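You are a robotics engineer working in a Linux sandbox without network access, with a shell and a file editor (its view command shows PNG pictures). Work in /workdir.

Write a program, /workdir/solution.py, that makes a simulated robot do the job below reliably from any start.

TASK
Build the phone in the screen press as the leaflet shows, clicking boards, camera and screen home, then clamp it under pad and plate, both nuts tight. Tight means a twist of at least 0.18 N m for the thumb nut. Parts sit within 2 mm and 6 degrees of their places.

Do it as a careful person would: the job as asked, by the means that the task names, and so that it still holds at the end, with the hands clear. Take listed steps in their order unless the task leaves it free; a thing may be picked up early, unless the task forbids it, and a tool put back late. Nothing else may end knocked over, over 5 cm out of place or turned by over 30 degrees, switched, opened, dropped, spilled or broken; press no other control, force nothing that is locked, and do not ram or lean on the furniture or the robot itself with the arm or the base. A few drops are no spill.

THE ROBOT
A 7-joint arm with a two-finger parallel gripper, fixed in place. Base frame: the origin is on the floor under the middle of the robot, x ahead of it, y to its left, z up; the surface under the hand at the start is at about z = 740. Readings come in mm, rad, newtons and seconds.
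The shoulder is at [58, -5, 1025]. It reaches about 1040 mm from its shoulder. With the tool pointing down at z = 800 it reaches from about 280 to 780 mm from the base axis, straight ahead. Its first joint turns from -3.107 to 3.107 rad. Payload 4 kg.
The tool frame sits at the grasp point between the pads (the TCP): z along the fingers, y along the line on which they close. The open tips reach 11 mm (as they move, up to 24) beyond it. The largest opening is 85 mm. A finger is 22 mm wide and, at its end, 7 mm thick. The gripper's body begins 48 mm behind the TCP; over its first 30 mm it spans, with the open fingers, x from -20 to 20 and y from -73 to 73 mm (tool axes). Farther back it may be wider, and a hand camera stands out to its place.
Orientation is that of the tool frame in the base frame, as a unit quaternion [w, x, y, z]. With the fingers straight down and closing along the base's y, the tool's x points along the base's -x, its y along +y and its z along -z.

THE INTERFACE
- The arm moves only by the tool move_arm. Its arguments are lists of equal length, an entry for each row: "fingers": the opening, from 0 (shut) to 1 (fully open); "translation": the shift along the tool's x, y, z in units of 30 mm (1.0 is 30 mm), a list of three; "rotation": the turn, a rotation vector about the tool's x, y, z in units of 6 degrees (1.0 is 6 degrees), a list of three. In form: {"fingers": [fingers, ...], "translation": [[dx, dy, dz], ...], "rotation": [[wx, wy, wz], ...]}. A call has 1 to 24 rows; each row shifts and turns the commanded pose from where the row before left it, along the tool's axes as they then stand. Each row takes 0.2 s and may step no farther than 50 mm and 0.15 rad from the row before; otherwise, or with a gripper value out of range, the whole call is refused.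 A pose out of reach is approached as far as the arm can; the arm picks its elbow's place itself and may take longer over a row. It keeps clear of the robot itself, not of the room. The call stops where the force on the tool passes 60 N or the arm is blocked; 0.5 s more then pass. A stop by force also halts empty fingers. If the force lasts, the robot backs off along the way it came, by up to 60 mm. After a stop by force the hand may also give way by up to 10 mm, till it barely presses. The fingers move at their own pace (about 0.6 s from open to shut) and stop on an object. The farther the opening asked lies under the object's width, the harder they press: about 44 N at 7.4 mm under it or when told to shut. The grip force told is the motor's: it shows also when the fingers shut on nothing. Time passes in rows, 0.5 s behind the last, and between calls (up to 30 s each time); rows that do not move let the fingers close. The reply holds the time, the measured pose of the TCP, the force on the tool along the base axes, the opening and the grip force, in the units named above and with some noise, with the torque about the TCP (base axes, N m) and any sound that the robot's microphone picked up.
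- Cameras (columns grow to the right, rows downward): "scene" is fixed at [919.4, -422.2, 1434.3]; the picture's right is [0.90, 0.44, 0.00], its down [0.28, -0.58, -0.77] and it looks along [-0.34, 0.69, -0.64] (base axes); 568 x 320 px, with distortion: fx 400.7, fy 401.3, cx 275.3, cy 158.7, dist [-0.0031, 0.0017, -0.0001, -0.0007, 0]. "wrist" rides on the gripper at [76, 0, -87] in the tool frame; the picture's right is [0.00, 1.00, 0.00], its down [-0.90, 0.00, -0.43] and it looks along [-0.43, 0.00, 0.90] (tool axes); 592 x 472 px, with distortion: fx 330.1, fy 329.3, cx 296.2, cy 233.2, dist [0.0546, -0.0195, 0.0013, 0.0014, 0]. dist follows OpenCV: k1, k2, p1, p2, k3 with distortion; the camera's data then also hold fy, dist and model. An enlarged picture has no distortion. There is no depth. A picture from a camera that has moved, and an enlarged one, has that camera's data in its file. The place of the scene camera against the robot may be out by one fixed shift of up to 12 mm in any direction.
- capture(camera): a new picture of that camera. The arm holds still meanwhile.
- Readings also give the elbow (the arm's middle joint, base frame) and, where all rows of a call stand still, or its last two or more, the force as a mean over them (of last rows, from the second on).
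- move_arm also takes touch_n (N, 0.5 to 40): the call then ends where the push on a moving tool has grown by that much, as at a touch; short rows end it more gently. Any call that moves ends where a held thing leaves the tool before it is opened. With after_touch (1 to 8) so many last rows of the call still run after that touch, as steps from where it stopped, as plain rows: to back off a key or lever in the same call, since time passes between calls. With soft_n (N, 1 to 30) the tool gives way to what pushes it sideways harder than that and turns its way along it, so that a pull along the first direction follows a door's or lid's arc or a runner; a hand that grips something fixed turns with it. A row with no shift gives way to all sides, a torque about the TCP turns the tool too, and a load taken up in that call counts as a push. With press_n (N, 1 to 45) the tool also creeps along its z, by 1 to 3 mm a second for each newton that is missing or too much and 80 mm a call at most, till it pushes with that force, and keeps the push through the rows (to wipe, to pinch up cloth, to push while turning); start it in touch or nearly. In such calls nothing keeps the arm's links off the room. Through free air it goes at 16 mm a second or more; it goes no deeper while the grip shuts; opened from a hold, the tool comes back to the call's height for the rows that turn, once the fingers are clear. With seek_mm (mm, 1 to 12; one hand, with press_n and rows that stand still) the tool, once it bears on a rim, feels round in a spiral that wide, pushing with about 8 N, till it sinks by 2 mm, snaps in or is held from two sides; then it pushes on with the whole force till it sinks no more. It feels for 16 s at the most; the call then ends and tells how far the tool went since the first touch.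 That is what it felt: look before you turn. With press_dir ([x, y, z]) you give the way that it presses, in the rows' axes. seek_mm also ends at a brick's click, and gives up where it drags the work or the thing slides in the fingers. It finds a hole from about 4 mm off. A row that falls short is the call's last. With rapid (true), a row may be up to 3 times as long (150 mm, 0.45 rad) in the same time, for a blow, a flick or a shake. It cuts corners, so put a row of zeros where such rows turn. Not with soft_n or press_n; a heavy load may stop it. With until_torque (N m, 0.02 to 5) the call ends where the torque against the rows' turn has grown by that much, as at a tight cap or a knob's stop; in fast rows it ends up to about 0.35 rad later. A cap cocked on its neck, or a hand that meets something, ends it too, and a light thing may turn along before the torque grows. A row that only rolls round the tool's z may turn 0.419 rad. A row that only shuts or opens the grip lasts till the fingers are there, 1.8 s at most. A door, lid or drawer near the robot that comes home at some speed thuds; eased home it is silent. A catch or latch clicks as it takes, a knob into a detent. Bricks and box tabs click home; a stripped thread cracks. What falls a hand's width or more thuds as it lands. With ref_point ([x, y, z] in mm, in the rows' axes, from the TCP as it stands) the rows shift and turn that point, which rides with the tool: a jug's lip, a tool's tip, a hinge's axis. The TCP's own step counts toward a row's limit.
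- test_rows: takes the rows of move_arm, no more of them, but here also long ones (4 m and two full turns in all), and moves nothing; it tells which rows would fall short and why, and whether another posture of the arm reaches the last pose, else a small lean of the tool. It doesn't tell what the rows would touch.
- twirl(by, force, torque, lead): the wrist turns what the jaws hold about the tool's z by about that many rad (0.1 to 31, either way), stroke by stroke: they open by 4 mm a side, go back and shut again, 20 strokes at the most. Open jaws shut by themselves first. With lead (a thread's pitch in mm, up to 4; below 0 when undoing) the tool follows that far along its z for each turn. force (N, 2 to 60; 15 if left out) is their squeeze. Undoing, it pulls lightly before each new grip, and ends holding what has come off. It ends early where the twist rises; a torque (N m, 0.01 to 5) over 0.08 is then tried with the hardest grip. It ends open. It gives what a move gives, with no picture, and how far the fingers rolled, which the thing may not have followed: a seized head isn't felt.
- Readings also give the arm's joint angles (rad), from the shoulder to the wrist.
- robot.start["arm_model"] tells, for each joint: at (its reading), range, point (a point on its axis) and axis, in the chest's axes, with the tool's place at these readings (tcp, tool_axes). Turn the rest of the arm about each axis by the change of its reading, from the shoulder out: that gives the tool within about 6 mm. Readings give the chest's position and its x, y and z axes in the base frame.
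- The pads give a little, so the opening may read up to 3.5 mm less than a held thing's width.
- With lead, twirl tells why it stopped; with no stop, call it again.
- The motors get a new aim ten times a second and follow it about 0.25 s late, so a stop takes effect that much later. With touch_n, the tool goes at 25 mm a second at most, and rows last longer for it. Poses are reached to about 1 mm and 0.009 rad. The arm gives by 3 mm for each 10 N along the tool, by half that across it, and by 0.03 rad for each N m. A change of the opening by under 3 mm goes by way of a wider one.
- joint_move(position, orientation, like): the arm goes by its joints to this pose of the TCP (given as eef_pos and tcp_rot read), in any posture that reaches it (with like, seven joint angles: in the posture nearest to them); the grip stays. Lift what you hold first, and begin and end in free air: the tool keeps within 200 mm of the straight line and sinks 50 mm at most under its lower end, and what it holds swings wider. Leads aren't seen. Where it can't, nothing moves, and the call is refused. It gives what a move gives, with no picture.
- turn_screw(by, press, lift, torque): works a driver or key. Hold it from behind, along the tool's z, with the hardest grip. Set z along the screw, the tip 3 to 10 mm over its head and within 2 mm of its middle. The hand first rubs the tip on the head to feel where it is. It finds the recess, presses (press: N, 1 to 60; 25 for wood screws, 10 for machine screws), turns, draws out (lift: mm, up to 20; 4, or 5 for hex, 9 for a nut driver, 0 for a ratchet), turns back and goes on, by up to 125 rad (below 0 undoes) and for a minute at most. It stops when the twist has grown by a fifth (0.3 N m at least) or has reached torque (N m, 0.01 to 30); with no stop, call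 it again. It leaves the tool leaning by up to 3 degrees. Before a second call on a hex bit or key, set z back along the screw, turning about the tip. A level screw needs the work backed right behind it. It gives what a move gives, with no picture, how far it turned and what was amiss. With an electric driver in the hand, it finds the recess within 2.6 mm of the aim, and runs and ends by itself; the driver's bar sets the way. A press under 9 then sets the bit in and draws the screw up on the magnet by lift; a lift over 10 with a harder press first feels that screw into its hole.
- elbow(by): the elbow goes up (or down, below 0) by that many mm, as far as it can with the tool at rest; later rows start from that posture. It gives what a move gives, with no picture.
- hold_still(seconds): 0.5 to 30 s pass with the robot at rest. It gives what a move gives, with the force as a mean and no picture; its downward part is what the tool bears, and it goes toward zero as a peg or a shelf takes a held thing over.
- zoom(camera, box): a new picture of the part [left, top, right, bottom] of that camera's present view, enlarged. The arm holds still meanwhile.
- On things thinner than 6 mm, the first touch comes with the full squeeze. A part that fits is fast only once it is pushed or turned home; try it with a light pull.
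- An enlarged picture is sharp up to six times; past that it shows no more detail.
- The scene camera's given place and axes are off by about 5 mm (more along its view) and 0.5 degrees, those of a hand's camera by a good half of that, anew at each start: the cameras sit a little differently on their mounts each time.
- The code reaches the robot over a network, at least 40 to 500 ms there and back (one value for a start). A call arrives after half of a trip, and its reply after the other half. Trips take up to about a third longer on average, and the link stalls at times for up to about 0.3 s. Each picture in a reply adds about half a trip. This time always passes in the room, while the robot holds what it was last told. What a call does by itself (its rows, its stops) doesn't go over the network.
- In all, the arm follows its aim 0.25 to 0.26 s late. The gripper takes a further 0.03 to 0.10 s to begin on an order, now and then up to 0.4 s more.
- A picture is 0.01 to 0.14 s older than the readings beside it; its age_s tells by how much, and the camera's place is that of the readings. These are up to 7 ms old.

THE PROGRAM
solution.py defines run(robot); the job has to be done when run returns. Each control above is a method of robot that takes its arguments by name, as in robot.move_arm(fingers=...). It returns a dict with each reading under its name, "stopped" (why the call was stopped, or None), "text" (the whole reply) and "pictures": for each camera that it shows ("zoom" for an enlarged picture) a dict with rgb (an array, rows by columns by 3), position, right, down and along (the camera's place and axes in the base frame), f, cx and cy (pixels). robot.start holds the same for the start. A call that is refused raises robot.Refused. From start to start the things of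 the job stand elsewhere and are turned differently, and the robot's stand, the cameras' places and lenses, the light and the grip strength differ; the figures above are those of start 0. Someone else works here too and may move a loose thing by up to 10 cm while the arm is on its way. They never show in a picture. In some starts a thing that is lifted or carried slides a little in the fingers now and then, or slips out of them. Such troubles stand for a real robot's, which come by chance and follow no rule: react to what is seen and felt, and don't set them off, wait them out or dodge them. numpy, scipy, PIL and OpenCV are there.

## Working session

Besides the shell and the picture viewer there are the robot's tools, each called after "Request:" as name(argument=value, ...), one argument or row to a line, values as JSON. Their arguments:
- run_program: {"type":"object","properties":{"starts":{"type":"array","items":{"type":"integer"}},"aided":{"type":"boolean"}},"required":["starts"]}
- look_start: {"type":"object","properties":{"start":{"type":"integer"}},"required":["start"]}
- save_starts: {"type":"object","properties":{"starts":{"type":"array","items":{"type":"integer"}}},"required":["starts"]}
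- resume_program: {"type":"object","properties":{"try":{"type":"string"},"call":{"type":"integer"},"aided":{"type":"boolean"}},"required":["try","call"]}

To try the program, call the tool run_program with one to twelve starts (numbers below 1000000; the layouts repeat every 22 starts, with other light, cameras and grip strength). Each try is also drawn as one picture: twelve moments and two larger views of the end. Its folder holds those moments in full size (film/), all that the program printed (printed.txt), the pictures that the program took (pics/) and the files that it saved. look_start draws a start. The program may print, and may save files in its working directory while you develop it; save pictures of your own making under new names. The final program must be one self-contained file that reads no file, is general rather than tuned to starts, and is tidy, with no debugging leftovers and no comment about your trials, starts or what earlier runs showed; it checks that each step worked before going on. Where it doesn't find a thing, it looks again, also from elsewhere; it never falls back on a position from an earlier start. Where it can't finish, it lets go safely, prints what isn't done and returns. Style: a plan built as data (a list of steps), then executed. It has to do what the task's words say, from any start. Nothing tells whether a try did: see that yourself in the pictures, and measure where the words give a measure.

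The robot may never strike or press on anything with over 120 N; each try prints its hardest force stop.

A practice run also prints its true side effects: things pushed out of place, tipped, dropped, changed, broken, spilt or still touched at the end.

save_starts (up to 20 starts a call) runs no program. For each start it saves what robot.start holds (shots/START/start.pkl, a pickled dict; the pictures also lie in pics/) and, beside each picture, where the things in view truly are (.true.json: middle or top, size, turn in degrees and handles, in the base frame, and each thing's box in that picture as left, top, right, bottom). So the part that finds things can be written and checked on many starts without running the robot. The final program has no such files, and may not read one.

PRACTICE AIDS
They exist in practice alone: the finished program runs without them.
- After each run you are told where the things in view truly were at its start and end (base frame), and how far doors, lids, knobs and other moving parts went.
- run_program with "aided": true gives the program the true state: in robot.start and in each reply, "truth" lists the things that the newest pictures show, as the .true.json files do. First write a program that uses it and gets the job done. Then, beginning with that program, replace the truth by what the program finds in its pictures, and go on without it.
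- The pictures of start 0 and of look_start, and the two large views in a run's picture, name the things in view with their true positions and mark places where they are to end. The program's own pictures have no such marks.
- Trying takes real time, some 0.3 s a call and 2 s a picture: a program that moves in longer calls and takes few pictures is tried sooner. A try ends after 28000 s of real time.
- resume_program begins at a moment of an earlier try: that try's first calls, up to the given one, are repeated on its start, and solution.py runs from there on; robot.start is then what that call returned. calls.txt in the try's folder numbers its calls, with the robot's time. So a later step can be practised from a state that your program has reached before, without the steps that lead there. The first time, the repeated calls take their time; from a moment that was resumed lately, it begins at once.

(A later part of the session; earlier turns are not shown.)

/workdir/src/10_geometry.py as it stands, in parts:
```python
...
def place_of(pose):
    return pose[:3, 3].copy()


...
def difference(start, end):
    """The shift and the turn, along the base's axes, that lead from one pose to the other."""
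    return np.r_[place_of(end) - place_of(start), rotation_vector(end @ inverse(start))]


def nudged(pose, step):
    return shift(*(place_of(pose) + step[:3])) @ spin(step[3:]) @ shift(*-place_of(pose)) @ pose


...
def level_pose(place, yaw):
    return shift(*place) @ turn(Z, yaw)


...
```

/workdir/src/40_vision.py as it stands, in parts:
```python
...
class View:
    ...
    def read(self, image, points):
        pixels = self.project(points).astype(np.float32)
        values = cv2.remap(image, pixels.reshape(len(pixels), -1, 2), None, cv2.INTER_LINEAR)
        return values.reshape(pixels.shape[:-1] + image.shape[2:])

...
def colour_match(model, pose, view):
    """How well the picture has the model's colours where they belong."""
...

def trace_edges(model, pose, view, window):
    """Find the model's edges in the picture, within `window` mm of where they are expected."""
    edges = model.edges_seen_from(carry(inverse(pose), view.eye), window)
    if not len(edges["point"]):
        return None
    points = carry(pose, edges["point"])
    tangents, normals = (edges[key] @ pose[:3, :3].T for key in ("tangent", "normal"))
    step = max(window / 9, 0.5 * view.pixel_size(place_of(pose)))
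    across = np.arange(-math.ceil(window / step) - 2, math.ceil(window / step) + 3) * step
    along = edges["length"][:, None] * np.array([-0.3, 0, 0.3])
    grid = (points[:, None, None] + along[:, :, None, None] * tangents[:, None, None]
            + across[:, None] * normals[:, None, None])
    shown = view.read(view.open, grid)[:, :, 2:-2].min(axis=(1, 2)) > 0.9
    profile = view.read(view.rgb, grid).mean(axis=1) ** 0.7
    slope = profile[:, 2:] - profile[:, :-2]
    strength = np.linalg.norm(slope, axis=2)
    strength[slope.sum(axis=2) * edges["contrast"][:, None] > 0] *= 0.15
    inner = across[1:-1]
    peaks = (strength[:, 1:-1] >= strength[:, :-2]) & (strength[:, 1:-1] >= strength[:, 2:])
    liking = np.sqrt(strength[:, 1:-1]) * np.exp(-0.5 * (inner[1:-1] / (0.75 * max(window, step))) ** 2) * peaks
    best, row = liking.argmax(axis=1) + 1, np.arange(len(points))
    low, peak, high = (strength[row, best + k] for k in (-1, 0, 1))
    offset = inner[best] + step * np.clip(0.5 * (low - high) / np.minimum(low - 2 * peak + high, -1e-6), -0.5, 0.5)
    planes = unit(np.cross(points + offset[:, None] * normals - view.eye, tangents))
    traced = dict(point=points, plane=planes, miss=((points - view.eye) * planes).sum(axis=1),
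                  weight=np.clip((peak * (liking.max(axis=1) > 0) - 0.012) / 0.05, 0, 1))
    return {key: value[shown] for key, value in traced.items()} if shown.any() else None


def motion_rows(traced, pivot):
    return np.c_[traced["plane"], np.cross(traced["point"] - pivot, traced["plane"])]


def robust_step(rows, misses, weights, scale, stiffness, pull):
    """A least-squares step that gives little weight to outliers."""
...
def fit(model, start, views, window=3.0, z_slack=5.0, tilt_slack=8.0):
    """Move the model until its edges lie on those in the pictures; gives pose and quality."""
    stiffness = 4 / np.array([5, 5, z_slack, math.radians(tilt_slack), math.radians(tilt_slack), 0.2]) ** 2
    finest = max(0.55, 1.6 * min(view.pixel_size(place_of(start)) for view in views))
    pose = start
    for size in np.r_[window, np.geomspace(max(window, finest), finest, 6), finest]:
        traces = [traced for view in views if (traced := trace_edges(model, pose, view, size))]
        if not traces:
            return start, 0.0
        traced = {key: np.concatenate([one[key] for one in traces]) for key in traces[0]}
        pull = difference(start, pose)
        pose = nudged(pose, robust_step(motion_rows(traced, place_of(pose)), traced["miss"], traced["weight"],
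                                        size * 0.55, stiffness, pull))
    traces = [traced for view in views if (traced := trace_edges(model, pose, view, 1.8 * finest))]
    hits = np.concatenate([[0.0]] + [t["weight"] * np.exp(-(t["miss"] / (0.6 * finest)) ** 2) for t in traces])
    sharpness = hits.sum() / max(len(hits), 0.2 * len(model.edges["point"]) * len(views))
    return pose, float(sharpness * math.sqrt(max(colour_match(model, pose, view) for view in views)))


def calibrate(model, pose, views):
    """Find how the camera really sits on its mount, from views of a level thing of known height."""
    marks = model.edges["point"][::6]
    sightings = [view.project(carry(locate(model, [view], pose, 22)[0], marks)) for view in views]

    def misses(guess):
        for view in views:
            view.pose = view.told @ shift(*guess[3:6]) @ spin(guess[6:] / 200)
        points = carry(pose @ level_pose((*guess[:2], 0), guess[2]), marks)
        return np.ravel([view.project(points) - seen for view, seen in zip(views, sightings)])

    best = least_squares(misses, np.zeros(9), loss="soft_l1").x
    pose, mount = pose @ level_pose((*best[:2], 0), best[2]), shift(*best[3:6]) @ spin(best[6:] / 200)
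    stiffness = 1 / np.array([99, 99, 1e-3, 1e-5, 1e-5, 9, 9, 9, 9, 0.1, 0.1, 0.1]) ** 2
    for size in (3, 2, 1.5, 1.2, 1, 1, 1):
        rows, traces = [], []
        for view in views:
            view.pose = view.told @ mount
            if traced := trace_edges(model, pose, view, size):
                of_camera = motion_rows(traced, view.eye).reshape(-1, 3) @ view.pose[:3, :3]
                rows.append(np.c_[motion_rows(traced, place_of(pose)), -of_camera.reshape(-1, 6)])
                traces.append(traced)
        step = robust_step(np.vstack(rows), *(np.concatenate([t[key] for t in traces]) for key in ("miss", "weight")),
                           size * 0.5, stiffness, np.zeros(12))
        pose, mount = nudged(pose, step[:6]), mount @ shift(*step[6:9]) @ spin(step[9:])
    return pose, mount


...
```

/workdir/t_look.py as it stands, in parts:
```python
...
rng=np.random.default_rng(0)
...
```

```bash
cd /workdir && cat src/80_job.py dev_tail.py x_pop.py
```

```text
# ------------------------------------------------------------------ the plan

@dataclass(frozen=True)
class Step:
    """One step of the leaflet.

    `place` is where the thing belongs on the thing named by `on`, `depths` how
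    far down its sides it may be gripped, `start` the height from which it is
    lowered by feel, and `pushes` the spots on it that are then pushed.
    """
    action: str
    thing: str = None
    on: str = "housing"
    place: tuple = None
    depths: tuple = (2.95,)
    start: float = 4.5
    slack: float = 0.6
    pushes: tuple = ((0, 0, PART_HEIGHT),)
    clicks: bool = False

    def __str__(self):
        return self.action.replace("_", " ") + (f" ({self.thing})" if self.thing else "")


SCREEN_TOP = PRESS_TOP + 10.1
PLATE_TOP = SCREEN_TOP + 16
NUT_ON_STUD = STUD_TOP - 1.6
TORQUE = 0.25

PLAN = [
    Step("get_bearings"),
    Step("seat", "housing", "press", (0, 0, PRESS_TOP), depths=(3.6,), start=6, slack=1.0, pushes=((-8, 0, FLOOR),)),
    Step("seat", "main board", place=(41.85, -8.15, FLOOR), clicks=True),
    Step("seat", "card reader", place=(32.65, 20.4, FLOOR)),
    Step("seat", "camera", place=(51.4, 20.4, FLOOR), clicks=True),
    Step("seat", "charging board", place=(-49.75, 1.85, FLOOR), clicks=True),
    Step("seat", "motor", place=(-49.75, 21.1, FLOOR)),
    Step("seat", "speaker", place=(-49.75, -19.45, FLOOR)),
    Step("seat", "battery", place=(-8.05, 0, FLOOR)),
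    Step("seat", "screen", place=(0, 0, RIM_TOP), depths=(3.4,), slack=1.5, pushes=((-40, 0, 4.8), (40, 0, 4.8)),
         clicks=True),
    Step("seat", "pad", "press", (0, 0, SCREEN_TOP), depths=(5.5, 4.5), slack=1.5, pushes=()),
    Step("seat", "plate", "press", (0, 0, SCREEN_TOP + 8), depths=(6,), start=18, slack=1.5, pushes=()),
    Step("run_down", "nut 1", "press", (-STUD_X, 0, NUT_ON_STUD), start=4, slack=0.8),
    Step("run_down", "nut 2", "press", (STUD_X, 0, NUT_ON_STUD), start=4, slack=0.8),
    Step("tighten"),
]

# The order of the first looks: what may lie on top of other things comes before them.
THINGS = ["battery", "main board", "housing", "screen", "plate", "charging board", "camera", "card reader",
          "motor", "speaker", "pad", "nut 1", "nut 2"]
TRIES = 6


class Job:
    """Carries out the steps, and raises Trouble for one that did not work."""

    def __init__(self, robot):
        self.arm, self.bench = Arm(robot), Bench(THINGS)
        self.eyes = Eyes(robot, self.arm, self.bench)
        self.finder = Finder(robot, self.arm, self.bench, self.eyes)
        self.hands = Hands(self.arm, self.bench, self.eyes)
        self.things = self.bench.things
        self.done = set()
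        self.clicked = set()

    def get_bearings(self, step):
        self.finder.get_bearings()

    def places(self, step):
        """The poses in which the thing is in its place."""
        model = self.things[step.thing].model
        period = 30 if isinstance(model, Nut) else 180 if model.symmetric else 360
        return [self.things[step.on].pose @ shift(*step.place) @ turn(Z, angle) for angle in range(0, 360, period)]

    def nearest_place(self, step, pose):
        return min(self.places(step), key=lambda place: angle_between(place, pose))

    def near_place(self, step, pose, across, upright):
        miss = difference(self.nearest_place(step, pose), pose)
        return np.linalg.norm(miss[:2]) < across and abs(miss[2]) < upright and abs(math.degrees(miss[5])) < 3 * across

    def direct_way(self, step):
        """The best grip that both picks the thing up and puts it in place: grip, pose and lack of finger room."""
        thing, hands = self.things[step.thing], self.hands
        if isinstance(thing.model, Nut):
            grips = [nut_grip(thing.model, angle, 0) for angle in range(0, 360, 30)] if thing.grounded else []
        elif step.on == "press":
            grips = flat_grips(thing.model, step.depths, (0, 15, -15)) if tilt_of(thing.pose) < 12 else []
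        else:
            grips = flat_grips(thing.model, step.depths) if thing.grounded else []
        relief, ways = self.bench.relief(thing), []
        for grip in [grip for grip in grips if hands.can_pick(thing, grip, relief)][:12]:
            for place in self.places(step):
                lack = max(-hands.room(grip, place, relief, grip.width + 5), 0)
                if lack < 3:
                    wrist = abs(self.arm.posture(grip.tool(place))[6])
                    ways.append((grip.cost + 3 * lack + angle_between(thing.pose, place) / 200 + wrist / 4,
                                 grip, place, lack))
        return min(ways, key=lambda way: way[0])[1:] if ways else None

    def clear_away(self, thing, depth=0):
        """Take a thing out of the way or out of an awkward place, and before it whatever hinders that."""
        for other in self.bench.lying_on(thing):
            if not other.fitted and depth < 3:
                self.finder.find(other)
                self.clear_away(other, depth + 1)
        if not self.hands.move_aside(thing):
            neighbours = [other for other in self.bench.known(thing) if not other.fitted
                          and np.linalg.norm(other.middle - thing.middle) < thing.model.radius + other.model.radius + 25]
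            if depth > 1 or not neighbours:
                raise Trouble(f"there is no way to grip the {thing.name}")
            other = min(neighbours, key=lambda other: np.linalg.norm(other.middle - thing.middle) + other.model.radius)
            self.finder.find(other)
            self.clear_away(other, depth + 1)
        self.finder.find(thing)

    def fetch(self, step):
        """Pick the thing up and hold it over its place; gives that place and the lack of finger room there."""
        thing = self.things[step.thing]
        for _ in range(6):
            if on_top := [other for other in self.bench.lying_on(thing) if not other.fitted]:
                self.finder.find(on_top[0])
                if on_top[0] in self.bench.lying_on(thing):
                    self.clear_away(on_top[0], 1)
                self.finder.find(thing)
            elif way := self.direct_way(step):
                break
            else:
                self.clear_away(thing)
        else:
            raise Trouble(f"the {thing.name} does not come to lie in a way that suits")
        grip, place, lack = way
        self.hands.pick(thing, grip)
        self.hands.bring(place, step.start + 4.5)
        self.hands.gauge()
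        base = self.things[step.on]
        view = self.eyes.snap(outline_of(base.model, base.pose))
        view = view.without([thing] + [other for other in self.bench.higher(base, base.pose) if other.fitted])
        pose, quality = fit_level(base.model, base.pose, [view], 2.5)
        note('   base', base.name, 'q', quality, difference(base.pose, pose)[[0, 1, 5]] * (1, 1, 57), 'lack', lack)
        if quality > 0.4 and base is not self.bench.press:
            place, base.pose = pose @ inverse(base.pose) @ place, pose
        return place, lack

    def seat(self, step):
        thing, arm = self.things[step.thing], self.arm
        self.finder.find(thing)
        snaps = arm.snaps
        try:
            if not self.near_place(step, thing.pose, 1.3, 1.0):
                self.clicked.discard(thing)
                place, lack = self.fetch(step)
                self.hands.lower(place, step.start, step.slack + lack)
                self.hands.let_go()
            place = self.nearest_place(step, thing.pose)
            for force in (8, 18, 30):
                heights = [self.hands.push(place @ shift(*spot), force) for spot in step.pushes]
                if any(abs(height) > 2.0 for height in heights):
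                    raise Trouble(f"the {thing.name} does not lie flat in its place")
                silent = step.clicks and arm.snaps == snaps and thing not in self.clicked
                if not silent and all(height < 0.9 for height in heights):
                    break
            else:
                raise Trouble(f"the {thing.name} does not go home")
        finally:
            if arm.snaps > snaps:
                self.clicked.add(thing)
        thing.pose, thing.fitted = place, True
        self.check_assembly(step)

    def check_assembly(self, latest):
        """Look at all that shows in the press; a step whose thing is out of place has to be done again."""
        views = self.finder.review()
        steps = [step for step in PLAN if step.action == "seat" and (step in self.done or step is latest)]
        for step in steps:
            thing = self.things[step.thing]
            on_top = [other for other in self.bench.lying_on(thing) if other.fitted]
            if any(other.model.radius > 0.8 * thing.model.radius for other in on_top):
                continue
            pose, quality = fit_level(thing.model, thing.pose, [view.without(on_top) for view in views], 2.5)
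            note('   check', thing.name, 'q', quality, difference(self.nearest_place(step, pose), pose)[[0, 1, 5]] * (1, 1, 57)) if step is latest or quality < 0.3 or thing.name == 'housing' else None
            if quality > 0.22 and self.near_place(step, pose, 1.5, 1.0):
                thing.pose = pose
            elif not on_top and not (self.finder.inspect(thing, thing.pose, 5)
                                     and self.near_place(step, thing.pose, 1.7, 1.5)):
                thing.fitted = False
                self.done.discard(step)
        if not self.things[latest.thing].fitted:
            raise Trouble(f"the {latest.thing} is not in its place")

    def height_on_stud(self, step):
        """How high the nut's underside is on the press, or None if it is not seen on its stud."""
        nut, press = self.things[step.thing], self.bench.press
        views = self.eyes.look(nut.middle, 24)
        starts = [press.pose @ shift(step.place[0], 0, z) for z in np.arange(PLATE_TOP, STUD_TOP + 1, 2)]
        pose, quality = max((fit(nut.model, start, views, 1.5, 5, 3) for start in starts), key=lambda result: result[1])
        x, y, z = carry(inverse(press.pose), place_of(pose))
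        note('   nut on stud q', quality, np.array([x, y, z - PLATE_TOP]), tilt_of(pose), against_truth(nut, pose))
        if quality < SURE or math.hypot(x - step.place[0], y) > 3 or tilt_of(pose) > 8:
            return None
        nut.pose = level_pose(place_of(pose), yaw_of(press.pose))
        return z

    def turn_nut(self, nut, angle, torque):
        """Grip the nut on its stud and turn it; gives the angle turned and whether the torque was reached."""
        arm, grip = self.arm, nut_grip(nut.model, 0, 0)
        tool = grip.tool(level_pose(place_of(nut.pose), yaw_of(arm.aim @ FLIP)))
        if not self.hands.held:
            if np.linalg.norm(place_of(tool) - place_of(arm.aim)) > 6:
                tool = grip.tool(nut.pose @ turn(Z, -90))
                arm.set_gap(grip.opening + 2)
                arm.travel(shift(z=14) @ tool, self.bench.relief(), headroom=4)
                if arm.line(tool, touch_n=5)["stopped"]:
                    raise Trouble(f"the fingers met something beside the {nut.name}")
            arm.settle(tool, across=0.3)
        self.hands.held = self.hands.grip = None
        turned, reached = arm.twirl(angle, torque)
        nut.pose = shift(z=-turned / (2 * math.pi) * THREAD_PITCH) @ nut.pose
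        return turned, reached

    def run_down(self, step):
        """Start the nut on its stud and turn it down to just above the plate."""
        nut, press = self.things[step.thing], self.bench.press
        self.finder.find(nut)
        if np.linalg.norm(flat(place_of(nut.pose) - carry(press.pose, step.place))) > 4:
            place, _ = self.fetch(step)
            if not self.hands.lower(place, step.start, step.slack):
                raise Trouble(f"the {nut.name} does not settle on its stud")
            nut.pose = level_pose(place_of(self.hands.lie()), yaw_of(press.pose))
            self.turn_nut(nut, 4 * math.pi, 0.08)
            self.arm.rise(20)
        for _ in range(4):
            height = self.height_on_stud(step)
            if height is None:
                raise Trouble(f"the {nut.name} is not on its stud")
            if height < PLATE_TOP + 1.3:
                nut.fitted = True
                return
            left = (height - PLATE_TOP - 0.6) / THREAD_PITCH * 2 * math.pi
            while left > 1:
                turned, reached = self.turn_nut(nut, min(left, 31), 0.08)
                left = 0 if reached or turned < 0.5 else left - turned
            self.arm.rise(20)
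        raise Trouble(f"the {nut.name} does not go down its stud")

    def tighten(self, step):
        """Tighten the nuts by turns, until neither gives any more."""
        steps = [step for step in PLAN if step.action == "run_down"]
        for torque in (0.08, 0.16) + (TORQUE,) * 4:
            results = []
            for step in steps:
                results.append(self.turn_nut(self.things[step.thing], 12, torque))
                self.arm.rise(20)
            if torque == TORQUE and all(reached and turned < 0.6 for turned, reached in results):
                break
        else:
            raise Trouble("the nuts do not come tight")
        self.finder.review()
        for step in steps:
            height = self.height_on_stud(step)
            if height is None or height > PLATE_TOP + 1.0:
                self.done.discard(step)
                raise Trouble(f"the {step.thing} is not down on the plate")

    def free_hand(self):
        """Put down what is still held, and rise clear."""
        arm, hands = self.arm, self.hands
        thing = hands.held
        arm.aim = arm.pose
        if hands.holds():
            arm.rise(6)
            rest = hands.resting_place(thing, hands.grip, self.bench.free_spots(thing), self.bench.relief(thing))
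            if rest is None:
                arm.touch_down(80)
                hands.let_go()
            else:
                hands.set_down(rest)
        elif thing is not None:
            ground = self.bench.relief(thing).heights(thing.middle[None])[0]
            thing.pose = level_pose((*thing.middle[:2], ground), yaw_of(thing.pose))
            hands.held = hands.grip = None
        arm.rise(15)

    def attempt(self, action, *arguments):
        """Tells whether the action went through."""
        try:
            action(*arguments)
        except Exception as error:
            print(f"{arguments[0] if arguments else 'letting go'}: {error}")
            note(traceback.format_exc()) if not isinstance(error, Trouble) else None
            return False
        return True

    def withdraw(self):
        self.attempt(self.free_hand)
        if self.bench.leaflet is not None:
            self.arm.open_clear(self.bench.relief())
            self.arm.travel(self.bench.board @ shift(0, -90, 230) @ pointing_down(-90), self.bench.relief())


def run(robot):
    job = Job(robot)
    tries = dict.fromkeys(PLAN, TRIES)
    while (step := next((step for step in PLAN if step not in job.done), None)) and tries[step]:
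        tries[step] -= 1
        note('==', step, clock())
        if job.attempt(getattr(job, step.action), step):
            job.done.add(step)
        else:
            any(job.attempt(job.free_hand) for _ in range(3))
    job.attempt(job.withdraw)
    left = [str(step) for step in PLAN if step not in job.done]
    print("Not done: " + ", ".join(left) if left else "The phone is built and clamped.")


# ---- dev
import traceback
NAMES={'phone housing':'housing','card reader':'card reader','loudspeaker':'speaker','vibration motor':'motor','phone battery':'battery','foam pad':'pad','pressure plate':'plate','main board':'main board','charging board':'charging board','selfie camera':'camera','new screen':'screen','thumb nut':'nut','screen press':'press','blue job board':'board'}
np.set_printoptions(precision=2,suppress=True,linewidth=170)
DEV=dict(truth=[],time=0,calls=0,pics=0)
def note(*a): print(*[round(float(x),2) if isinstance(x,(float,np.floating)) else x for x in a])
def desc(pose): return f"{place_of(pose)} yaw {yaw_of(pose):.1f} tilt {tilt_of(pose):.1f}"
def brief(r):
    keys=('time','eef_pos','tcp_rot','contact_force','wrist_torque','finger_gap','finger_force','joint angles','elbow','chest','mean force','truth','joints allow')
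    return ' | '.join(l for l in r['text'].split('\n') if l and not l.startswith(keys))[:300]
def clock(): return f"t={DEV['time']:.0f} calls={DEV['calls']} pics={DEV['pics']}"
def against_truth(thing,pose):
    T=[t for t in DEV['truth'] if NAMES.get(t['name'])==thing.name.rstrip(' 12')]
    if not T: return f'at {thing.model.middle(pose).round(1)} tilt {tilt_of(pose):.0f}'
    m=thing.model.middle(pose); t=min(T,key=lambda t:np.linalg.norm(m-t['centre']))
    return f"err {(m-t['centre']).round(1)} yaw {0 if 'nut' in thing.name else wrap(yaw_of(pose)-t['yaw'],180 if thing.model.symmetric else 360):.0f} tilt {tilt_of(pose):.0f}/{t['tilt']}"
class Spy:
    def __init__(s,r): s.r=r; s.start=r.start; s.Refused=r.Refused
    def __getattr__(s,n):
        def call(**k):
            o=getattr(s.r,n)(**k); DEV['calls']+=1; DEV['time']=o.get('time',DEV['time'])
            DEV['now']=o.get('truth',[])
            if n in('zoom','capture'): DEV['truth']=o.get('truth',[]); DEV['pics']+=1
            b=brief(o)
            if n=='move_arm' and ('heard' in b or o['stopped'] and 'touch_n' not in k or 'left' in b or 'reach' in b): print('    !',DEV['calls'],b)
            return o
        return call
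_run=run
def run(robot):
    _run(Spy(robot)); print(clock())

MODES={(451,87):'nolatch',(283,332):'nolatch',(540,60):'provoke',(239,393):'provoke',(473,89):'even',(170,427):'even',(446,311):'even'}
def truth_of(nut):
    T=[t for t in DEV['now'] if t['name']=='thumb nut']
    if not T: return '?'
    t=min(T,key=lambda t:np.linalg.norm(nut.middle-t['centre'])); return f"{t['yaw']:.0f}"
def x_gaps(self,steps):
    out=[]
    for s in steps:
        nut=self.things[s.thing]; press=self.bench.press; hs=[]
        for spot in (nut.pose@shift(z=16),press.pose@shift(s.place[0]*0.6,0,PLATE_TOP)):
            self.hands.touch(spot,3); hs.append(self.arm.tip()[2]-press.pose[2,3]-PLATE_TOP); self.arm.back_off(8)
        out.append(hs[0]-16-hs[1]); print('   touch',nut.name,np.array(hs)-(16,0),'gap',round(out[-1],2))
    return out
def x_grab(self,nut,yaw=-45):
    arm=self.arm; grip=nut_grip(nut.model,0,0); tool=grip.tool(nut.pose@turn(Z,yaw))
    arm.set_gap(grip.opening+2)
    if np.linalg.norm(place_of(tool)-place_of(arm.aim))>6:
        arm.travel(shift(z=14)@tool,self.bench.relief(),headroom=4); arm.line(tool,touch_n=5)
    else: arm.line(tool)
    arm.settle(tool,across=0.3); arm.set_gap(0)
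def x_wring(self,nut,angle,step,limit,leave=True):
    arm=self.arm; x_grab(self,nut); row=[f"g{arm.gap:.1f} y{truth_of(nut)}"]; total=0; t=0; heard=''
    while total<angle-0.1:
        d=min(step,angle-total); n=math.ceil(d/8)
        r=arm.follow([arm.aim@turn(Z,d*(k+1)/n)@shift(z=d*(k+1)/n/360) for k in range(n)],rest=2); total+=d
        t=r['wrist_torque'][2]; row.append(f"{t:.2f}"+('POP' if 'pop' in r['text'] else '')+('SNAP' if 'snap' in r['text'] else ''))
        if t>limit:
            t=np.mean([arm.follow([arm.aim])['wrist_torque'][2] for _ in range(4)]); row.append(f"({t:.2f})")
            if t>limit: break
    print('  ',nut.name,round(total),' '.join(row),f"g{arm.gap:.1f} y{truth_of(nut)} F{arm.force}")
    arm.set_gap(38); nut.pose=shift(z=-total/360)@nut.pose
    if leave: arm.rise(20)
    return total,t,'POP' in ' '.join(row)
def x_pull(self,nut):
    arm=self.arm; x_grab(self,nut); a=arm.aim; row=[]
    for z in (1,2,3,4,0,-2,-4,0):
        r=arm.follow([shift(z=z)@a],rest=2); row.append(f"{z}:{arm.pose[2,3]-a[2,3]:.1f}mm/{arm.force[2]:.1f}N"+('POP' if 'pop' in r['text'] else '')+('SNAP' if 'snap' in r['text'] else ''))
    print('   pull',nut.name,' '.join(row)); arm.set_gap(38); arm.rise(20)
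def x_run_down(self,step):
    nut,press=self.things[step.thing],self.bench.press
    self.finder.find(nut)
    place,_=self.fetch(step)
    if not self.hands.lower(place,step.start,step.slack): raise Trouble('no settle')
    nut.pose=level_pose(place_of(self.hands.lie()),yaw_of(press.pose))
    left=(NUT_ON_STUD-PLATE_TOP-1.7)*2*math.pi
    while left>0.3:
        turned,reached=self.turn_nut(nut,min(left,31),0.08); left=0 if reached or turned<0.3 else left-turned
    self.arm.set_gap(38); self.arm.rise(20)
    self.height_on_stud(step); nut.fitted=True
def x_tighten(self,step):
    steps=[s for s in PLAN if s.action=='run_down']; nuts=[self.things[s.thing] for s in steps]; arm=self.arm
    self.finder.review()
    for s in steps: self.height_on_stud(s)
    gaps=x_gaps(self,steps); x_gaps(self,steps)
    target=(0.4,0.4) if MODE=='even' else (0.3,1.2)
    for nut,g,t in zip(nuts,gaps,target):
        left=(g-t)*360
        while left>3:
            left-=x_wring(self,nut,min(left,135),45,0.2,False)[0]
        arm.rise(20)
    x_gaps(self,steps)
    if MODE=='even':
        for k in range(12):
            res=[x_wring(self,nut,45,7.5,0.24) for nut in nuts]
            if all(r[1]>0.24 and r[0]<20 for r in res): break
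    else:
        x_pull(self,nuts[1])
        for k in range(7):
            if x_wring(self,nuts[0],90,15,0.2,False)[2]: break
        arm.rise(20)
        x_gaps(self,steps)
        for nut in nuts[::-1]: x_pull(self,nut)
        for nut in nuts:
            x_grab(self,nut); r=arm.read(arm.robot.twirl(by=0.5,force=20,lead=1.0,torque=0.08)); arm.aim=arm.pose; print('   twirl',nut.name,brief(r),truth_of(nut)); arm.set_gap(38); arm.rise(20)
        for k in range(9):
            if x_wring(self,nuts[1],90,10,0.24,False)[1]>0.24: break
        arm.rise(20)
        for k in range(6):
            res=[x_wring(self,nut,45,7.5,0.24) for nut in nuts]
            if all(r[1]>0.24 and r[0]<20 for r in res): break
    x_gaps(self,steps)
Job.tighten=x_tighten; Job.run_down=x_run_down
_run2=run
def run(robot):
    global PLAN,MODE,PLATE_TOP,SCREEN_TOP
    p=robot.start['eef_pos']; MODE=MODES[min(MODES,key=lambda k:math.hypot(k[0]-p[0],k[1]-p[1]))]; print('MODE',MODE)
    keep=[s for s in PLAN if s.thing in (None,'housing','screen','pad','plate','nut 1','nut 2')]
    if MODE=='nolatch':
        SCREEN_TOP=PRESS_TOP+4.8; PLATE_TOP=SCREEN_TOP+16
        keep=[keep[0],Step("seat","screen","press",(0,0,PRESS_TOP),depths=(3.4,),start=6,slack=1.5,pushes=()),
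              replace(keep[3],place=(0,0,SCREEN_TOP)),replace(keep[4],place=(0,0,SCREEN_TOP+8),start=23.3)]+keep[5:]
    PLAN=keep
    _run2(robot)
```

```bash
cd /workdir; cat show.sh; ls; ls runs* 2>/dev/null | head -30
```

```text
#!/bin/bash
# show.sh run start from to
sed -n "${3:-1},${4:-9999}p" runs/$1_start$2/printed.txt | sed "s/\['fingers rolled'\]//; s/stopped in row 1: the force on the tool changed.*//; s/stopped: the twist at the wrist rose to the torque asked for/TORQUE/; s/stopped: it has come off its thread and is still held/OFF/; s/; the commanded pose is now the measured one//" | cut -c1-${W:-140}
base_explore.py
build.sh
cal0.py
cases.pkl
corr0.npy
dev_base.py
dev_collect.py
dev_exp.py
dev_survey.py
dev_tail.py
fits.pkl
lay.py
montage.py
o1.py
o2.py
o3.py
o4.py
offl.py
offlib.py
pics
runs
shots
show.sh
solution.py
src
src_v1
start0
t1.py
t10.py
t11.py
t12.py
t13.py
t14.py
t15.py
t2.py
t3.py
t4.py
t5.py
t6.py
t7.py
t8.py
t9.py
t_cal.py
t_look.py
t_show.py
v
x_pop.py
x_tight.py
002_start1
003_start0
004_start0
005_start0
006_start0
007_start0
008_start5
009_start4
010_start1
010_start2
010_start4
010_start5
010_start6
010_start8
010_start9
011_start4
012_start4
013_start4
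014_start4
015_start4
016_start4
017_start0
017_start1
017_start2
017_start3
017_start4
017_start5
017_start6
017_start7
017_start8
```

```bash
cd /workdir && cat offlib.py t_look.py t_show.py
```

```text
import glob,pickle
src=''.join(open(f).read() for f in sorted(glob.glob('/workdir/src/[1-9]*.py')))
exec(compile(src,'src','exec'))
np.set_printoptions(precision=2,suppress=True,linewidth=170)
NAMES={'phone housing':'housing','card reader':'card reader','loudspeaker':'speaker','vibration motor':'motor','phone battery':'battery','foam pad':'pad','pressure plate':'plate','main board':'main board','charging board':'charging board','selfie camera':'camera','new screen':'screen','thumb nut':'nut','screen press':'press','blue job board':'board'}
def note(*a): print(*a)
def mkview(o,mount=np.eye(4),gains=np.ones(3)):
    v=View(list(o['pictures'].values())[0],mount,gains)
    for b in finger_boxes(o['gap'])+[PALM]: v.hide(o['tool'],b,1.5)
    return v
def draw(model,pose,v):
    im=(np.clip(v.rgb,0,1)*255*(0.6+0.4*v.open[...,None])).astype(np.uint8).copy()
    for f in model.faces:
        if f.edges: cv2.polylines(im,[(v.project(carry(pose,np.c_[f.outline,np.full(len(f.outline),f.z)]))*16).astype(np.int32)],True,(255,0,255),1,cv2.LINE_AA,4)
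    return im
def save(n,im): cv2.imwrite(n,im[...,::-1])
def desc(model,pose): return f"{model.middle(pose)} yaw {swing_and_yaw(pose)[1]:.1f} tilt {tilt_of(pose):.1f}"
def edge_report(model,items,window=1.3,prior=1.0,minn=6):
    """items: (pose, view). per model edge: offset along the normal and height, for far and near sides"""
    E=model.edges; acc={}
    for pose,v in items:
        t=trace_edges(model,pose,v,window)
        if not t: continue
        n=t['plane']@pose[:3,:3]
        for k,i in enumerate(t['index']):
            f=model.faces[int(E['face'][i])]
            nn=E['normal'][i]
            key=(int(E['face'][i]),(float(round(nn[0],1))+0,float(round(nn[1],1))+0) if len(f.outline)<=8 and len(f.outline)!=8 or f.outline.shape[0]==8 and max(abs(nn))>.99 else 'r',bool(t['facing'][k]))
            acc.setdefault(key,[]).append((n[k]@nn,n[k][2],t['miss'][k],t['weight'][k],E['point'][i]@nn))
    for key in sorted(acc,key=str):
        a=np.array(acc[key])
        if a[:,3].sum()<minn: continue
        st=robust_step(a[:,:2],a[:,2],a[:,3],0.25,np.array([.1,1/prior**2]),np.zeros(2))
        r=a[:,2]+a[:,:2]@st
        slope=a[:,1]/a[:,0]
        print(f"face {key[0]:2d} n {str(key[1]):12s} {'near' if key[2] else 'far ':4s} at {np.median(a[:,4]):7.2f} out {st[0]:5.2f} dz {st[1]:5.2f} n {a[:,3].sum():5.0f} mad {np.median(abs(r)):.2f} slope {slope.min():.2f}..{slope.max():.2f}")
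def views005():
    L=pickle.load(open('runs/005_start0/log.pkl','rb')); c=np.load('corr0.npy'); out=[]
    for o in L:
        p,R=o['tool']; T=shift(*p); T[:3,:3]=R; o['tool']=T; o['gap']=85.6
        out.append(mkview(o,shift(*c[:3])@spin(c[3:])))
    return out

def load010(s):
    L,truth,st=pickle.load(open(f'runs/010_start{s}/log.pkl','rb'))
    gains=white_balance([mkview(o) for o in L if o['tag']=='screen press'])
    vs=[mkview(o,gains=gains) for o in L if o['tag']=='screen press']
    t=[t for t in truth if t['name']=='screen press'][0]
    pose,mount=calibrate(MODELS['press'],shift(t['centre'][0],t['centre'][1],746)@turn(Z,-45),vs)
    return L,truth,st,pose,mount,gains
def load017(s):
    L,truth,st=pickle.load(open(f'runs/017_start{s}/log.pkl','rb'))
    gains=white_balance([mkview(o) for o in L])
    return [mkview(o,gains=gains) for o in L],truth,st

import json,os
from PIL import Image
def load_pic(path):
    d=json.load(open(path[:-4]+'.json')); d['rgb']=np.array(Image.open(path).convert('RGB')); return d
def camera_offset(s):
    st=pickle.load(open(f'/workdir/shots/{s}/start.pkl','rb')); w,x,y,z=st['tcp_rot']
    T=shift(*st['eef_pos']); T[:3,:3]=Rotation.from_quat([x,y,z,w]).as_matrix()
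    return inverse(T)@View(st['pictures']['wrist']).told
def run_view(path,cam,mount=np.eye(4),gains=np.ones(3),gap=85.6):
    v=View(load_pic(path),mount,gains); v.tool=v.told@inverse(cam); v.path=path
    for b in finger_boxes(gap)+[PALM]: v.hide(v.tool,b,0.4)
    return v
def truth_pose(t,model):
    return level_pose(np.array(t['centre'])-Z*model.size[2]/2,t['yaw'])
def first_phase(run,s):
    """calibration views, press z, and (name, pair of paths) for the first looks"""
    d=f'/workdir/runs/{run}_start{s}'; cam=camera_offset(s)
    L=open(d+'/printed.txt').read().split('== seat')[0].split('\n')
    zs=sorted(glob.glob(d+'/pics/*_zoom.png'),key=lambda p:int(os.path.basename(p).split('_')[0]))
    ws=sorted(glob.glob(d+'/pics/*_wrist.png'),key=lambda p:int(os.path.basename(p).split('_')[0]))
    gains=white_balance([View(load_pic(p)) for p in ws[-7:]])
    P=[l for l in L if l.startswith('press [')]; f=lambda l:[float(x) for x in re.findall(r'-?\d+\.\d*',l)]
    p0=f(P[0]); p1=f(P[1])
    looks=[re.match(r'  look (.*) q ',l)[1] for l in L if l.startswith('  look')]
    return dict(cam=cam,gains=gains,calib=zs[:6],press0=level_pose((p0[0],p0[1],p1[2]),p0[3]),line=P[1],
                looks=[(n,zs[6+2*k:8+2*k]) for k,n in enumerate(looks)],truth=pickle.load(open(f'/workdir/runs/017_start{s}/log.pkl','rb'))[1])
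RUNS=[('018',4),('018',0),('018',2)]+[('019',s) for s in (1,2,3,5,6,7,8,9)]+[('020',s) for s in (0,3,4,6,7,8)]
def look_cases():
    """(run,start,name,paths,cam,mount,gains,truth item, all truth)"""
    if os.path.exists('/workdir/cases.pkl'): return pickle.load(open('/workdir/cases.pkl','rb'))
    out=[]
    for run,s in RUNS:
        d=first_phase(run,s); views=[run_view(p,d['cam'],np.eye(4),d['gains']) for p in d['calib']]
        pose,mount=calibrate(MODELS['press'],d['press0'],views)
        for name,paths in d['looks']:
            vs=[run_view(p,d['cam'],mount,d['gains']) for p in paths]
            c=crossing([v.eye for v in vs],[v.rays(np.array(v.raw.shape[1::-1])/2)[0] for v in vs])
            T=[t for t in d['truth'] if NAMES.get(t['name'])==name.rstrip(' 12')]
            if not T: continue
            t=min(T,key=lambda t:np.linalg.norm(c-t['centre']))
            if np.linalg.norm((c-t['centre'])[:2])<20: out.append((run,s,name.rstrip(' 12'),paths,d['cam'],mount,d['gains'],t,c))
    pickle.dump(out,open('/workdir/cases.pkl','wb')); return out
from offlib import *
import sys
if len(sys.argv)>2: exec(sys.argv[2])
names=sys.argv[1].split(',')
rng=np.random.default_rng(0)
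res={}
for run,s,name,paths,cam,mount,gains,t,c in look_cases():
    if names!=['all'] and name not in names or name=='nut': continue
    m=MODELS[name]; vs=[run_view(p,cam,mount,gains) for p in paths]
    guess=level_pose(c-Z*m.size[2]/2,t['yaw']+rng.normal(0,6))
    pose,q=locate(m,vs,guess,18)
    e=m.middle(pose)-t['centre']; et=tilt_of(pose)-t['tilt']
    res.setdefault(name,[]).append([*e,et,q])
    if np.linalg.norm(e)>2.2 or abs(et)>4 or q<0.45: print('  ',run,s,name,e.round(1),'tilt',round(tilt_of(pose)),t['tilt'],'q',round(q,2))
for n,r in res.items():
    r=np.array(r); print(f"{n:15s}",len(r),'med',np.median(r,axis=0),'mad',np.median(abs(r-np.median(r,axis=0)),axis=0),'qmin',r[:,4].min().round(2))
from offlib import *
import sys
want=[tuple(a.split(':')) for a in sys.argv[1:]]
ims=[]
for run,s,name,paths,cam,mount,gains,t,c in look_cases():
    if (run,str(s),name) in want:
        m=MODELS[name]; vs=[run_view(p,cam,mount,gains) for p in paths]
        pose,q=locate(m,vs,level_pose(c-Z*m.size[2]/2,t['yaw']),18)
        print(run,s,name,'guess err',c-t['centre'],'q',q,m.middle(pose)-t['centre'],'true-start',fit(m,truth_pose(t,m),vs,2,20,20)[1])
        ims+=[cv2.resize(draw(m,pose,v),(400,320)) for v in vs]
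while len(ims)%4: ims.append(ims[0]*0)
save('v/m1.png',np.vstack([np.hstack(ims[k:k+4]) for k in range(0,len(ims),4)]))
```

```bash
cd /workdir && for s in 0 3 4 6 7 8; do grep -m1 MODE runs/020_start$s/printed.txt; done; for s in 6 8; do echo "#### $s"; awk '/== tighten/{f=1} f' runs/020_start$s/printed.txt | cut -c1-190 | head -42; done; ls runs/020_start6
```

```text
MODE provoke
MODE provoke
MODE nolatch
MODE even
MODE nolatch
MODE even
#### 6
== tighten t=1013 calls=473 pics=99
  review press q 0.69 [-0.07  0.14  0.   -0.    0.    0.22]
   nut on stud q 0.65 [-82.28   0.08   2.27] 0.3 err [0.4 0.2 1.4] yaw 0 tilt 0/0
   nut on stud q 0.64 [81.84 -0.73  1.03] 1.35 err [-0.6 -0.7  0.2] yaw 0 tilt 1/0
   touch nut 1 [ 1.3  -0.29] gap 1.6
   touch nut 2 [ 1.5 -0.2] gap 1.7
   touch nut 1 [ 1.11 -0.2 ] gap 1.3
   touch nut 2 [ 1.51 -0.2 ] gap 1.7
   nut 1 135 g24.8 y112 -0.01 -0.04 -0.02 g24.8 y-22 F[-0.12  0.49 -0.28]
   nut 1 135 g24.9 y-22 -0.03 -0.05 -0.04 g24.9 y-157 F[ 0.34 -0.56 -0.4 ]
   nut 1 135 g24.6 y-157 0.03 -0.01 0.01 g24.6 y68 F[-0.04 -2.6  -0.13]
   nut 1 27 g24.9 y68 0.00 g24.9 y41 F[-0.41  2.44 -0.23]
   nut 2 135 g26.7 y-45 -0.02 0.02 0.00 g26.7 y180 F[0.1  0.91 0.29]
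   nut 2 135 g26.7 y180 -0.04 0.03 -0.01 g26.7 y45 F[0.   0.21 2.07]
   nut 2 135 g26.6 y45 -0.05 0.02 0.01 g26.6 y-90 F[-2.31  1.91  0.02]
   nut 2 63 g26.9 y-90 -0.03 0.01 g26.9 y-153 F[2.91 0.99 0.1 ]
   touch nut 1 [ 0.1 -0.2] gap 0.3
   touch nut 2 [ 0.2 -0.1] gap 0.3
   nut 1 45 g26.6 y41 -0.02 -0.02 0.01 0.01 0.02 0.01 g26.6 y-4 F[1.9  2.83 1.22]
   nut 2 45 g24.9 y-157 -0.02 0.01 0.02 0.05 0.01 0.02 g25.3 y158 F[ 0.21 -0.01 -0.14]
   nut 1 45 g27.0 y-4 0.03 0.02 0.06 0.05 0.04 0.14 g27.0 y-49 F[ 0.1  -0.04  0.07]
   nut 2 45 g24.6 y158 0.10 0.11 0.08 0.12 0.09 0.15 g24.6 y114 F[-1.8  -2.55  0.66]
   nut 1 45 g26.8 y-49 0.08 0.10 0.23 0.13 0.13 0.09 g26.8 y-93 F[-1.04  3.49  0.2 ]
   nut 2 45 g25.1 y114 0.18 0.17 0.15 0.21 0.13 0.21 g25.1 y70 F[-2.42 -2.64 -3.28]
   nut 1 45 g26.8 y-93 0.28 (0.11) 0.15 0.11 0.00 -0.17 0.24 g24.9 y-111 F[ 0.76 -0.88  0.11]
   nut 2 45 g25.5 y69 0.27 (0.12) 0.28 (0.12) 0.32 (0.16) 0.38 (0.18) 0.42 (0.21) 0.32 (0.14) g25.7 y27 F[-0.95 -0.37  0.13]
   nut 1 45 g24.6 y-111 0.31 (0.22) 0.31 (0.17) 0.32 (0.20) 0.27 (0.19) 0.24 0.25 (0.16) g25.1 y-154 F[ 0.12 -0.03  2.67]
   nut 2 45 g25.7 y27 0.45 (0.21) 0.38 (0.20) 0.26 (0.17) 0.11 0.11 -0.10 g25.6 y18 F[-2.93  1.36  0.22]
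   nut 1 45 g25.2 y-154 0.47 (0.17) 0.36 (0.24) 0.43 (0.18) 0.26 (0.16) 0.27 (0.15) 0.05 g26.6 y-171 F[ 2.67 -1.37  1.56]
   nut 2 45 g25.6 y19 0.40 (0.17) 0.42 (0.19) 0.43 (0.17) 0.17 0.22 0.02 g26.4 y11 F[-0.17 -1.4   0.66]
   nut 1 22 g27.0 y-171 -0.02 0.29 (0.13) 0.53 (0.25) g25.6 y-176 F[ 3.66 -0.05  0.08]
   nut 2 45 g26.6 y11 -0.10 0.40 (0.21) 0.33 (0.22) 0.28 (0.15) 0.15 -0.01 g26.9 y9 F[-0.18 -0.07 -1.92]
   nut 1 45 g26.7 y-176 -0.03 -0.20 0.37 (0.21) 0.45 (0.23) 0.24 0.08 g26.7 y-178 F[-0.87  0.67  0.04]
   nut 2 45 g26.9 y9 -0.02 0.25 (0.17) 0.42 (0.20) 0.30 (0.15) 0.17 0.06 g27.0 y7 F[ 0.29 -0.51 -0.31]
   nut 1 45 g26.8 y-178 -0.02 -0.09 0.27 (0.09) 0.34 (0.13) 0.18 0.18 g26.7 y-180 F[ 0.94 -0.32 -0.05]
   nut 2 45 g26.9 y7 0.00 0.15 0.40 (0.20) 0.35 (0.19) 0.22 0.17 g26.9 y5 F[-2.66  1.08  0.41]
   nut 1 30 g26.6 y-180 0.15 -0.07 0.21 0.34 (0.28) g26.1 y180 F[ 0.17 -0.2   0.26]
   nut 2 45 g26.6 y5 -0.02 -0.09 0.40 (0.24) 0.33 (0.19) 0.28 (0.15) 0.16 g27.2 y3 F[ 2.83 -0.72  0.2 ]
   nut 1 45 g26.6 y179 0.18 -0.06 0.06 0.31 (0.21) 0.29 (0.10) 0.21 g26.7 y178 F[ 0.77 -1.46 -1.85]
   nut 2 45 g26.7 y3 0.07 -0.14 0.55 (0.23) 0.37 (0.21) 0.27 (0.15) 0.19 g26.8 y2 F[ 0.59 -0.25 -0.01]
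   nut 1 30 g26.7 y178 0.18 0.03 -0.06 0.39 (0.30) g25.7 y177 F[ 3.06  0.08 -2.61]
   nut 2 45 g26.7 y2 0.06 -0.10 0.33 (0.18) 0.36 (0.22) 0.27 (0.17) 0.21 g26.8 y0 F[ 1.96 -0.97  0.18]
#### 8
== tighten t=710 calls=349 pics=89
  review press q 0.7 [-0.21 -0.08  0.    0.   -0.    0.02]
   nut on stud q 0.59 [-82.12   0.37   2.04] 0.78 err [-0.5 -0.1  1.2] yaw 0 tilt 1/0
   nut on stud q 0.63 [81.99  0.36  1.91] 0.49 err [-0.6 -1.2  1.1] yaw 0 tilt 0/0
   touch nut 1 [ 1.44 -0.26] gap 1.7
   touch nut 2 [ 1.44 -0.26] gap 1.7
   touch nut 1 [ 1.24 -0.16] gap 1.4
   touch nut 2 [ 1.34 -0.26] gap 1.6
   nut 1 135 g25.9 y30 0.00 -0.02 0.02 g25.9 y-105 F[-1.71  1.99 -0.22]
   nut 1 135 g26.2 y-106 0.01 -0.04 -0.02 g25.2 y118 F[ 0.2   1.17 -0.18]
   nut 1 135 g25.7 y118 -0.03 0.01 0.01 g25.5 y-21 F[-1.41  2.44  0.5 ]
   nut 1 63 g25.2 y-22 -0.04 0.00 g25.2 y-84 F[ 0.17  0.28 -0.11]
   nut 2 135 g26.0 y-15 -0.02 0.01 0.06 g26.0 y-151 F[-0.2   3.7   0.12]
   nut 2 135 g26.2 y-151 -0.03 -0.01 0.06 g24.9 y69 F[-0.02  3.12  0.23]
   nut 2 135 g25.1 y68 0.03 -0.05 -0.01 g25.1 y-67 F[-0.87  2.5  -0.49]
   nut 2 63 g24.9 y-67 -0.01 0.00 g24.9 y-130 F[-1.51  1.81 -0.69]
   touch nut 1 [-0.15 -0.25] gap 0.1
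   touch nut 2 [-0.15 -0.25] gap 0.1
   nut 1 45 g26.8 y-84 0.01 0.01 -0.02 -0.03 0.02 0.06 g26.8 y-129 F[-0.32  0.45  0.25]
   nut 2 45 g26.8 y-130 0.04 0.03 0.04 0.07 0.04 0.01 g26.8 y-175 F[-0.15 -0.63 -0.39]
   nut 1 45 g26.7 y-129 0.08 0.06 0.13 0.06 0.01 0.04 g25.4 y-159 F[-0.47  0.14 -0.18]
   nut 2 45 g26.7 y-175 0.06 0.01 0.18 0.16 0.07 0.18 g26.7 y141 F[-0.02 -0.59 -0.06]
   nut 1 45 g25.6 y-159 0.11 0.14 0.15 0.01 0.21 0.13 g25.0 y158 F[-0.4   0.13  0.05]
   nut 2 45 g27.0 y141 -0.03 -0.04 0.19 0.32 (0.09) 0.08 0.11 g25.1 y114 F[-2.92 -2.44 -0.09]
   nut 1 45 g24.7 y158 0.27 (0.07) 0.36 (0.12) 0.31 (0.11) 0.20 0.23 0.31 (0.09) g25.0 y114 F[0.29 0.12 0.49]
   nut 2 45 g25.2 y114 0.40 (0.17) 0.30 (0.19) 0.36 (0.21) 0.37 (0.11) 0.29 (0.08) 0.29 (0.16) g25.2 y70 F[-0.36 -0.15  0.29]
   nut 1 8 g25.3 y114 0.37 (0.26) g25.3 y107 F[ 3.37  1.65 -0.02]
   nut 2 8 g25.4 y70 0.55 (0.28) g25.4 y63 F[ 0.2  -0.08  0.71]
   touch nut 1 [-0.35 -0.45] gap 0.1
   touch nut 2 [-0.55 -0.35] gap -0.2
The phone is built and clamped.
t=1299 calls=805 pics=95
calls.txt
film
film.png
pics
printed.txt
solution.py
```

```bash
cd /workdir && cp -r src src_v2 && python - <<'EOF'
import re
p='src/40_vision.py'; s=open(p).read()
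s=s.replace('''                  weight=np.clip((peak * (liking.max(axis=1) > 0) - 0.012) / 0.05, 0, 1))
''','''                  weight=np.clip((peak * (liking.max(axis=1) > 0) - 0.012) / 0.05, 0, 1), lengthwise=lengthwise(edges))
''')
s=s.replace('''def trace_edges(model''','''def lengthwise(edges):
    return abs(edges["tangent"][:, 0]) > abs(edges["tangent"][:, 1])


def trace_edges(model''')
s=s.replace('''def motion_rows(traced''','''def trace_all(model, pose, views, window):
    traces = [traced for view in views if (traced := trace_edges(model, pose, view, window))]
    return {key: np.concatenate([one[key] for one in traces]) for key in traces[0]} if traces else None


def quality_of(model, pose, views, tolerance):
    """From 0 to 1: how well the pictures bear out the model's colours and its edges, lengthwise and across."""
    traced = trace_all(model, pose, views, 3 * tolerance)
    if not traced:
        return 0.0
    hits = traced["weight"] * np.exp(-(traced["miss"] / tolerance) ** 2)
    shares = [hits[traced["lengthwise"] == way].sum() / max((traced["lengthwise"] == way).sum(),
                                                            0.2 * (lengthwise(model.edges) == way).sum() * len(views))
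              for way in (True, False)]
    sharpness = 2 * shares[0] * shares[1] / max(sum(shares), 1e-6)
    return float(sharpness * math.sqrt(max(colour_match(model, pose, view) for view in views)))


def motion_rows(traced''')
old=s[s.index('        traces = [traced for view in views if (traced := trace_edges(model, pose, view, size))]\n        if not traces'):s.index('def calibrate')]
new='''        traced = trace_all(model, pose, views, size)
        if not traced:
            return start, 0.0
        pose = nudged(pose, robust_step(motion_rows(traced, place_of(pose)), traced["miss"], traced["weight"],
                                        size * 0.55, stiffness, difference(start, pose)))
    return pose, quality_of(model, pose, views, 0.6 * finest)


'''
s=s.replace(old,new)
open(p,'w').write(s)
p='t_look.py'; s=open(p).read()
s=s.replace("guess=level_pose(c-Z*m.size[2]/2,t['yaw']+rng.normal(0,6))","""zg=760 if name in('pad','plate','housing','screen') or t['centre'][2]<750 else 755
    g=np.array(t['centre'])+np.r_[rng.normal(0,5,2),0]; g[2]=rng.choice([748,753]) if m.radius>16 else 753
    guess=level_pose(g,t['yaw']+rng.normal(0,6))""")
open(p,'w').write(s)
EOF
time python t_look.py all 2>&1 | tail -60
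```

```text
   018 0 battery [-2.2  0.5 -6.7] tilt 8 0 q 0.47
   018 0 screen [0.6 1.  3.8] tilt 4 0 q 0.48
   018 2 screen [-3.5  1.8 -3.4] tilt 2 0 q 0.27
   019 2 screen [ 2.5 -1.6  1.6] tilt 3 0 q 0.25
   020 0 battery [-2.1  0.9 -7.2] tilt 10 0 q 0.43
   020 3 battery [-1.5  0.1 -6.9] tilt 17 0 q 0.37
battery         17 med [-0.49  0.05  0.21  0.43  0.84] mad [0.55 0.66 0.41 0.44 0.06] qmin 0.37
main board      17 med [-0.32 -0.63 -0.    0.3   0.79] mad [0.38 0.25 0.07 0.46 0.03] qmin 0.69
housing         17 med [-0.05 -0.34 -0.29  0.23  0.85] mad [0.22 0.26 0.22 0.07 0.05] qmin 0.57
screen          17 med [-0.38 -0.38  0.13  0.88  0.69] mad [0.45 0.51 0.26 0.16 0.06] qmin 0.25
plate           12 med [-0.36 -0.18 -0.06  1.43  0.88] mad [0.15 0.37 0.23 0.26 0.02] qmin 0.82
charging board  17 med [ 0.02 -0.42 -0.04  1.38  0.66] mad [0.41 0.22 0.07 0.23 0.04] qmin 0.59
camera          17 med [-0.32 -0.1  -0.24  1.59  0.9 ] mad [0.19 0.41 0.24 0.26 0.01] qmin 0.74
card reader     17 med [-0.39 -0.18  0.    1.86  0.87] mad [0.28 0.43 0.29 0.17 0.01] qmin 0.79
motor           17 med [-0.13 -0.39  0.11  2.54  0.85] mad [0.23 0.37 0.35 0.53 0.03] qmin 0.72
speaker         17 med [-0.22 -0.41  0.03  0.34  0.88] mad [0.15 0.36 0.2  0.08 0.03] qmin 0.8
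pad             15 med [-0.17 -0.74 -0.66  0.3   0.92] mad [0.41 0.22 0.14 0.14 0.03] qmin 0.77
real	0m48.626s
user	0m47.248s
sys	0m1.451s
```

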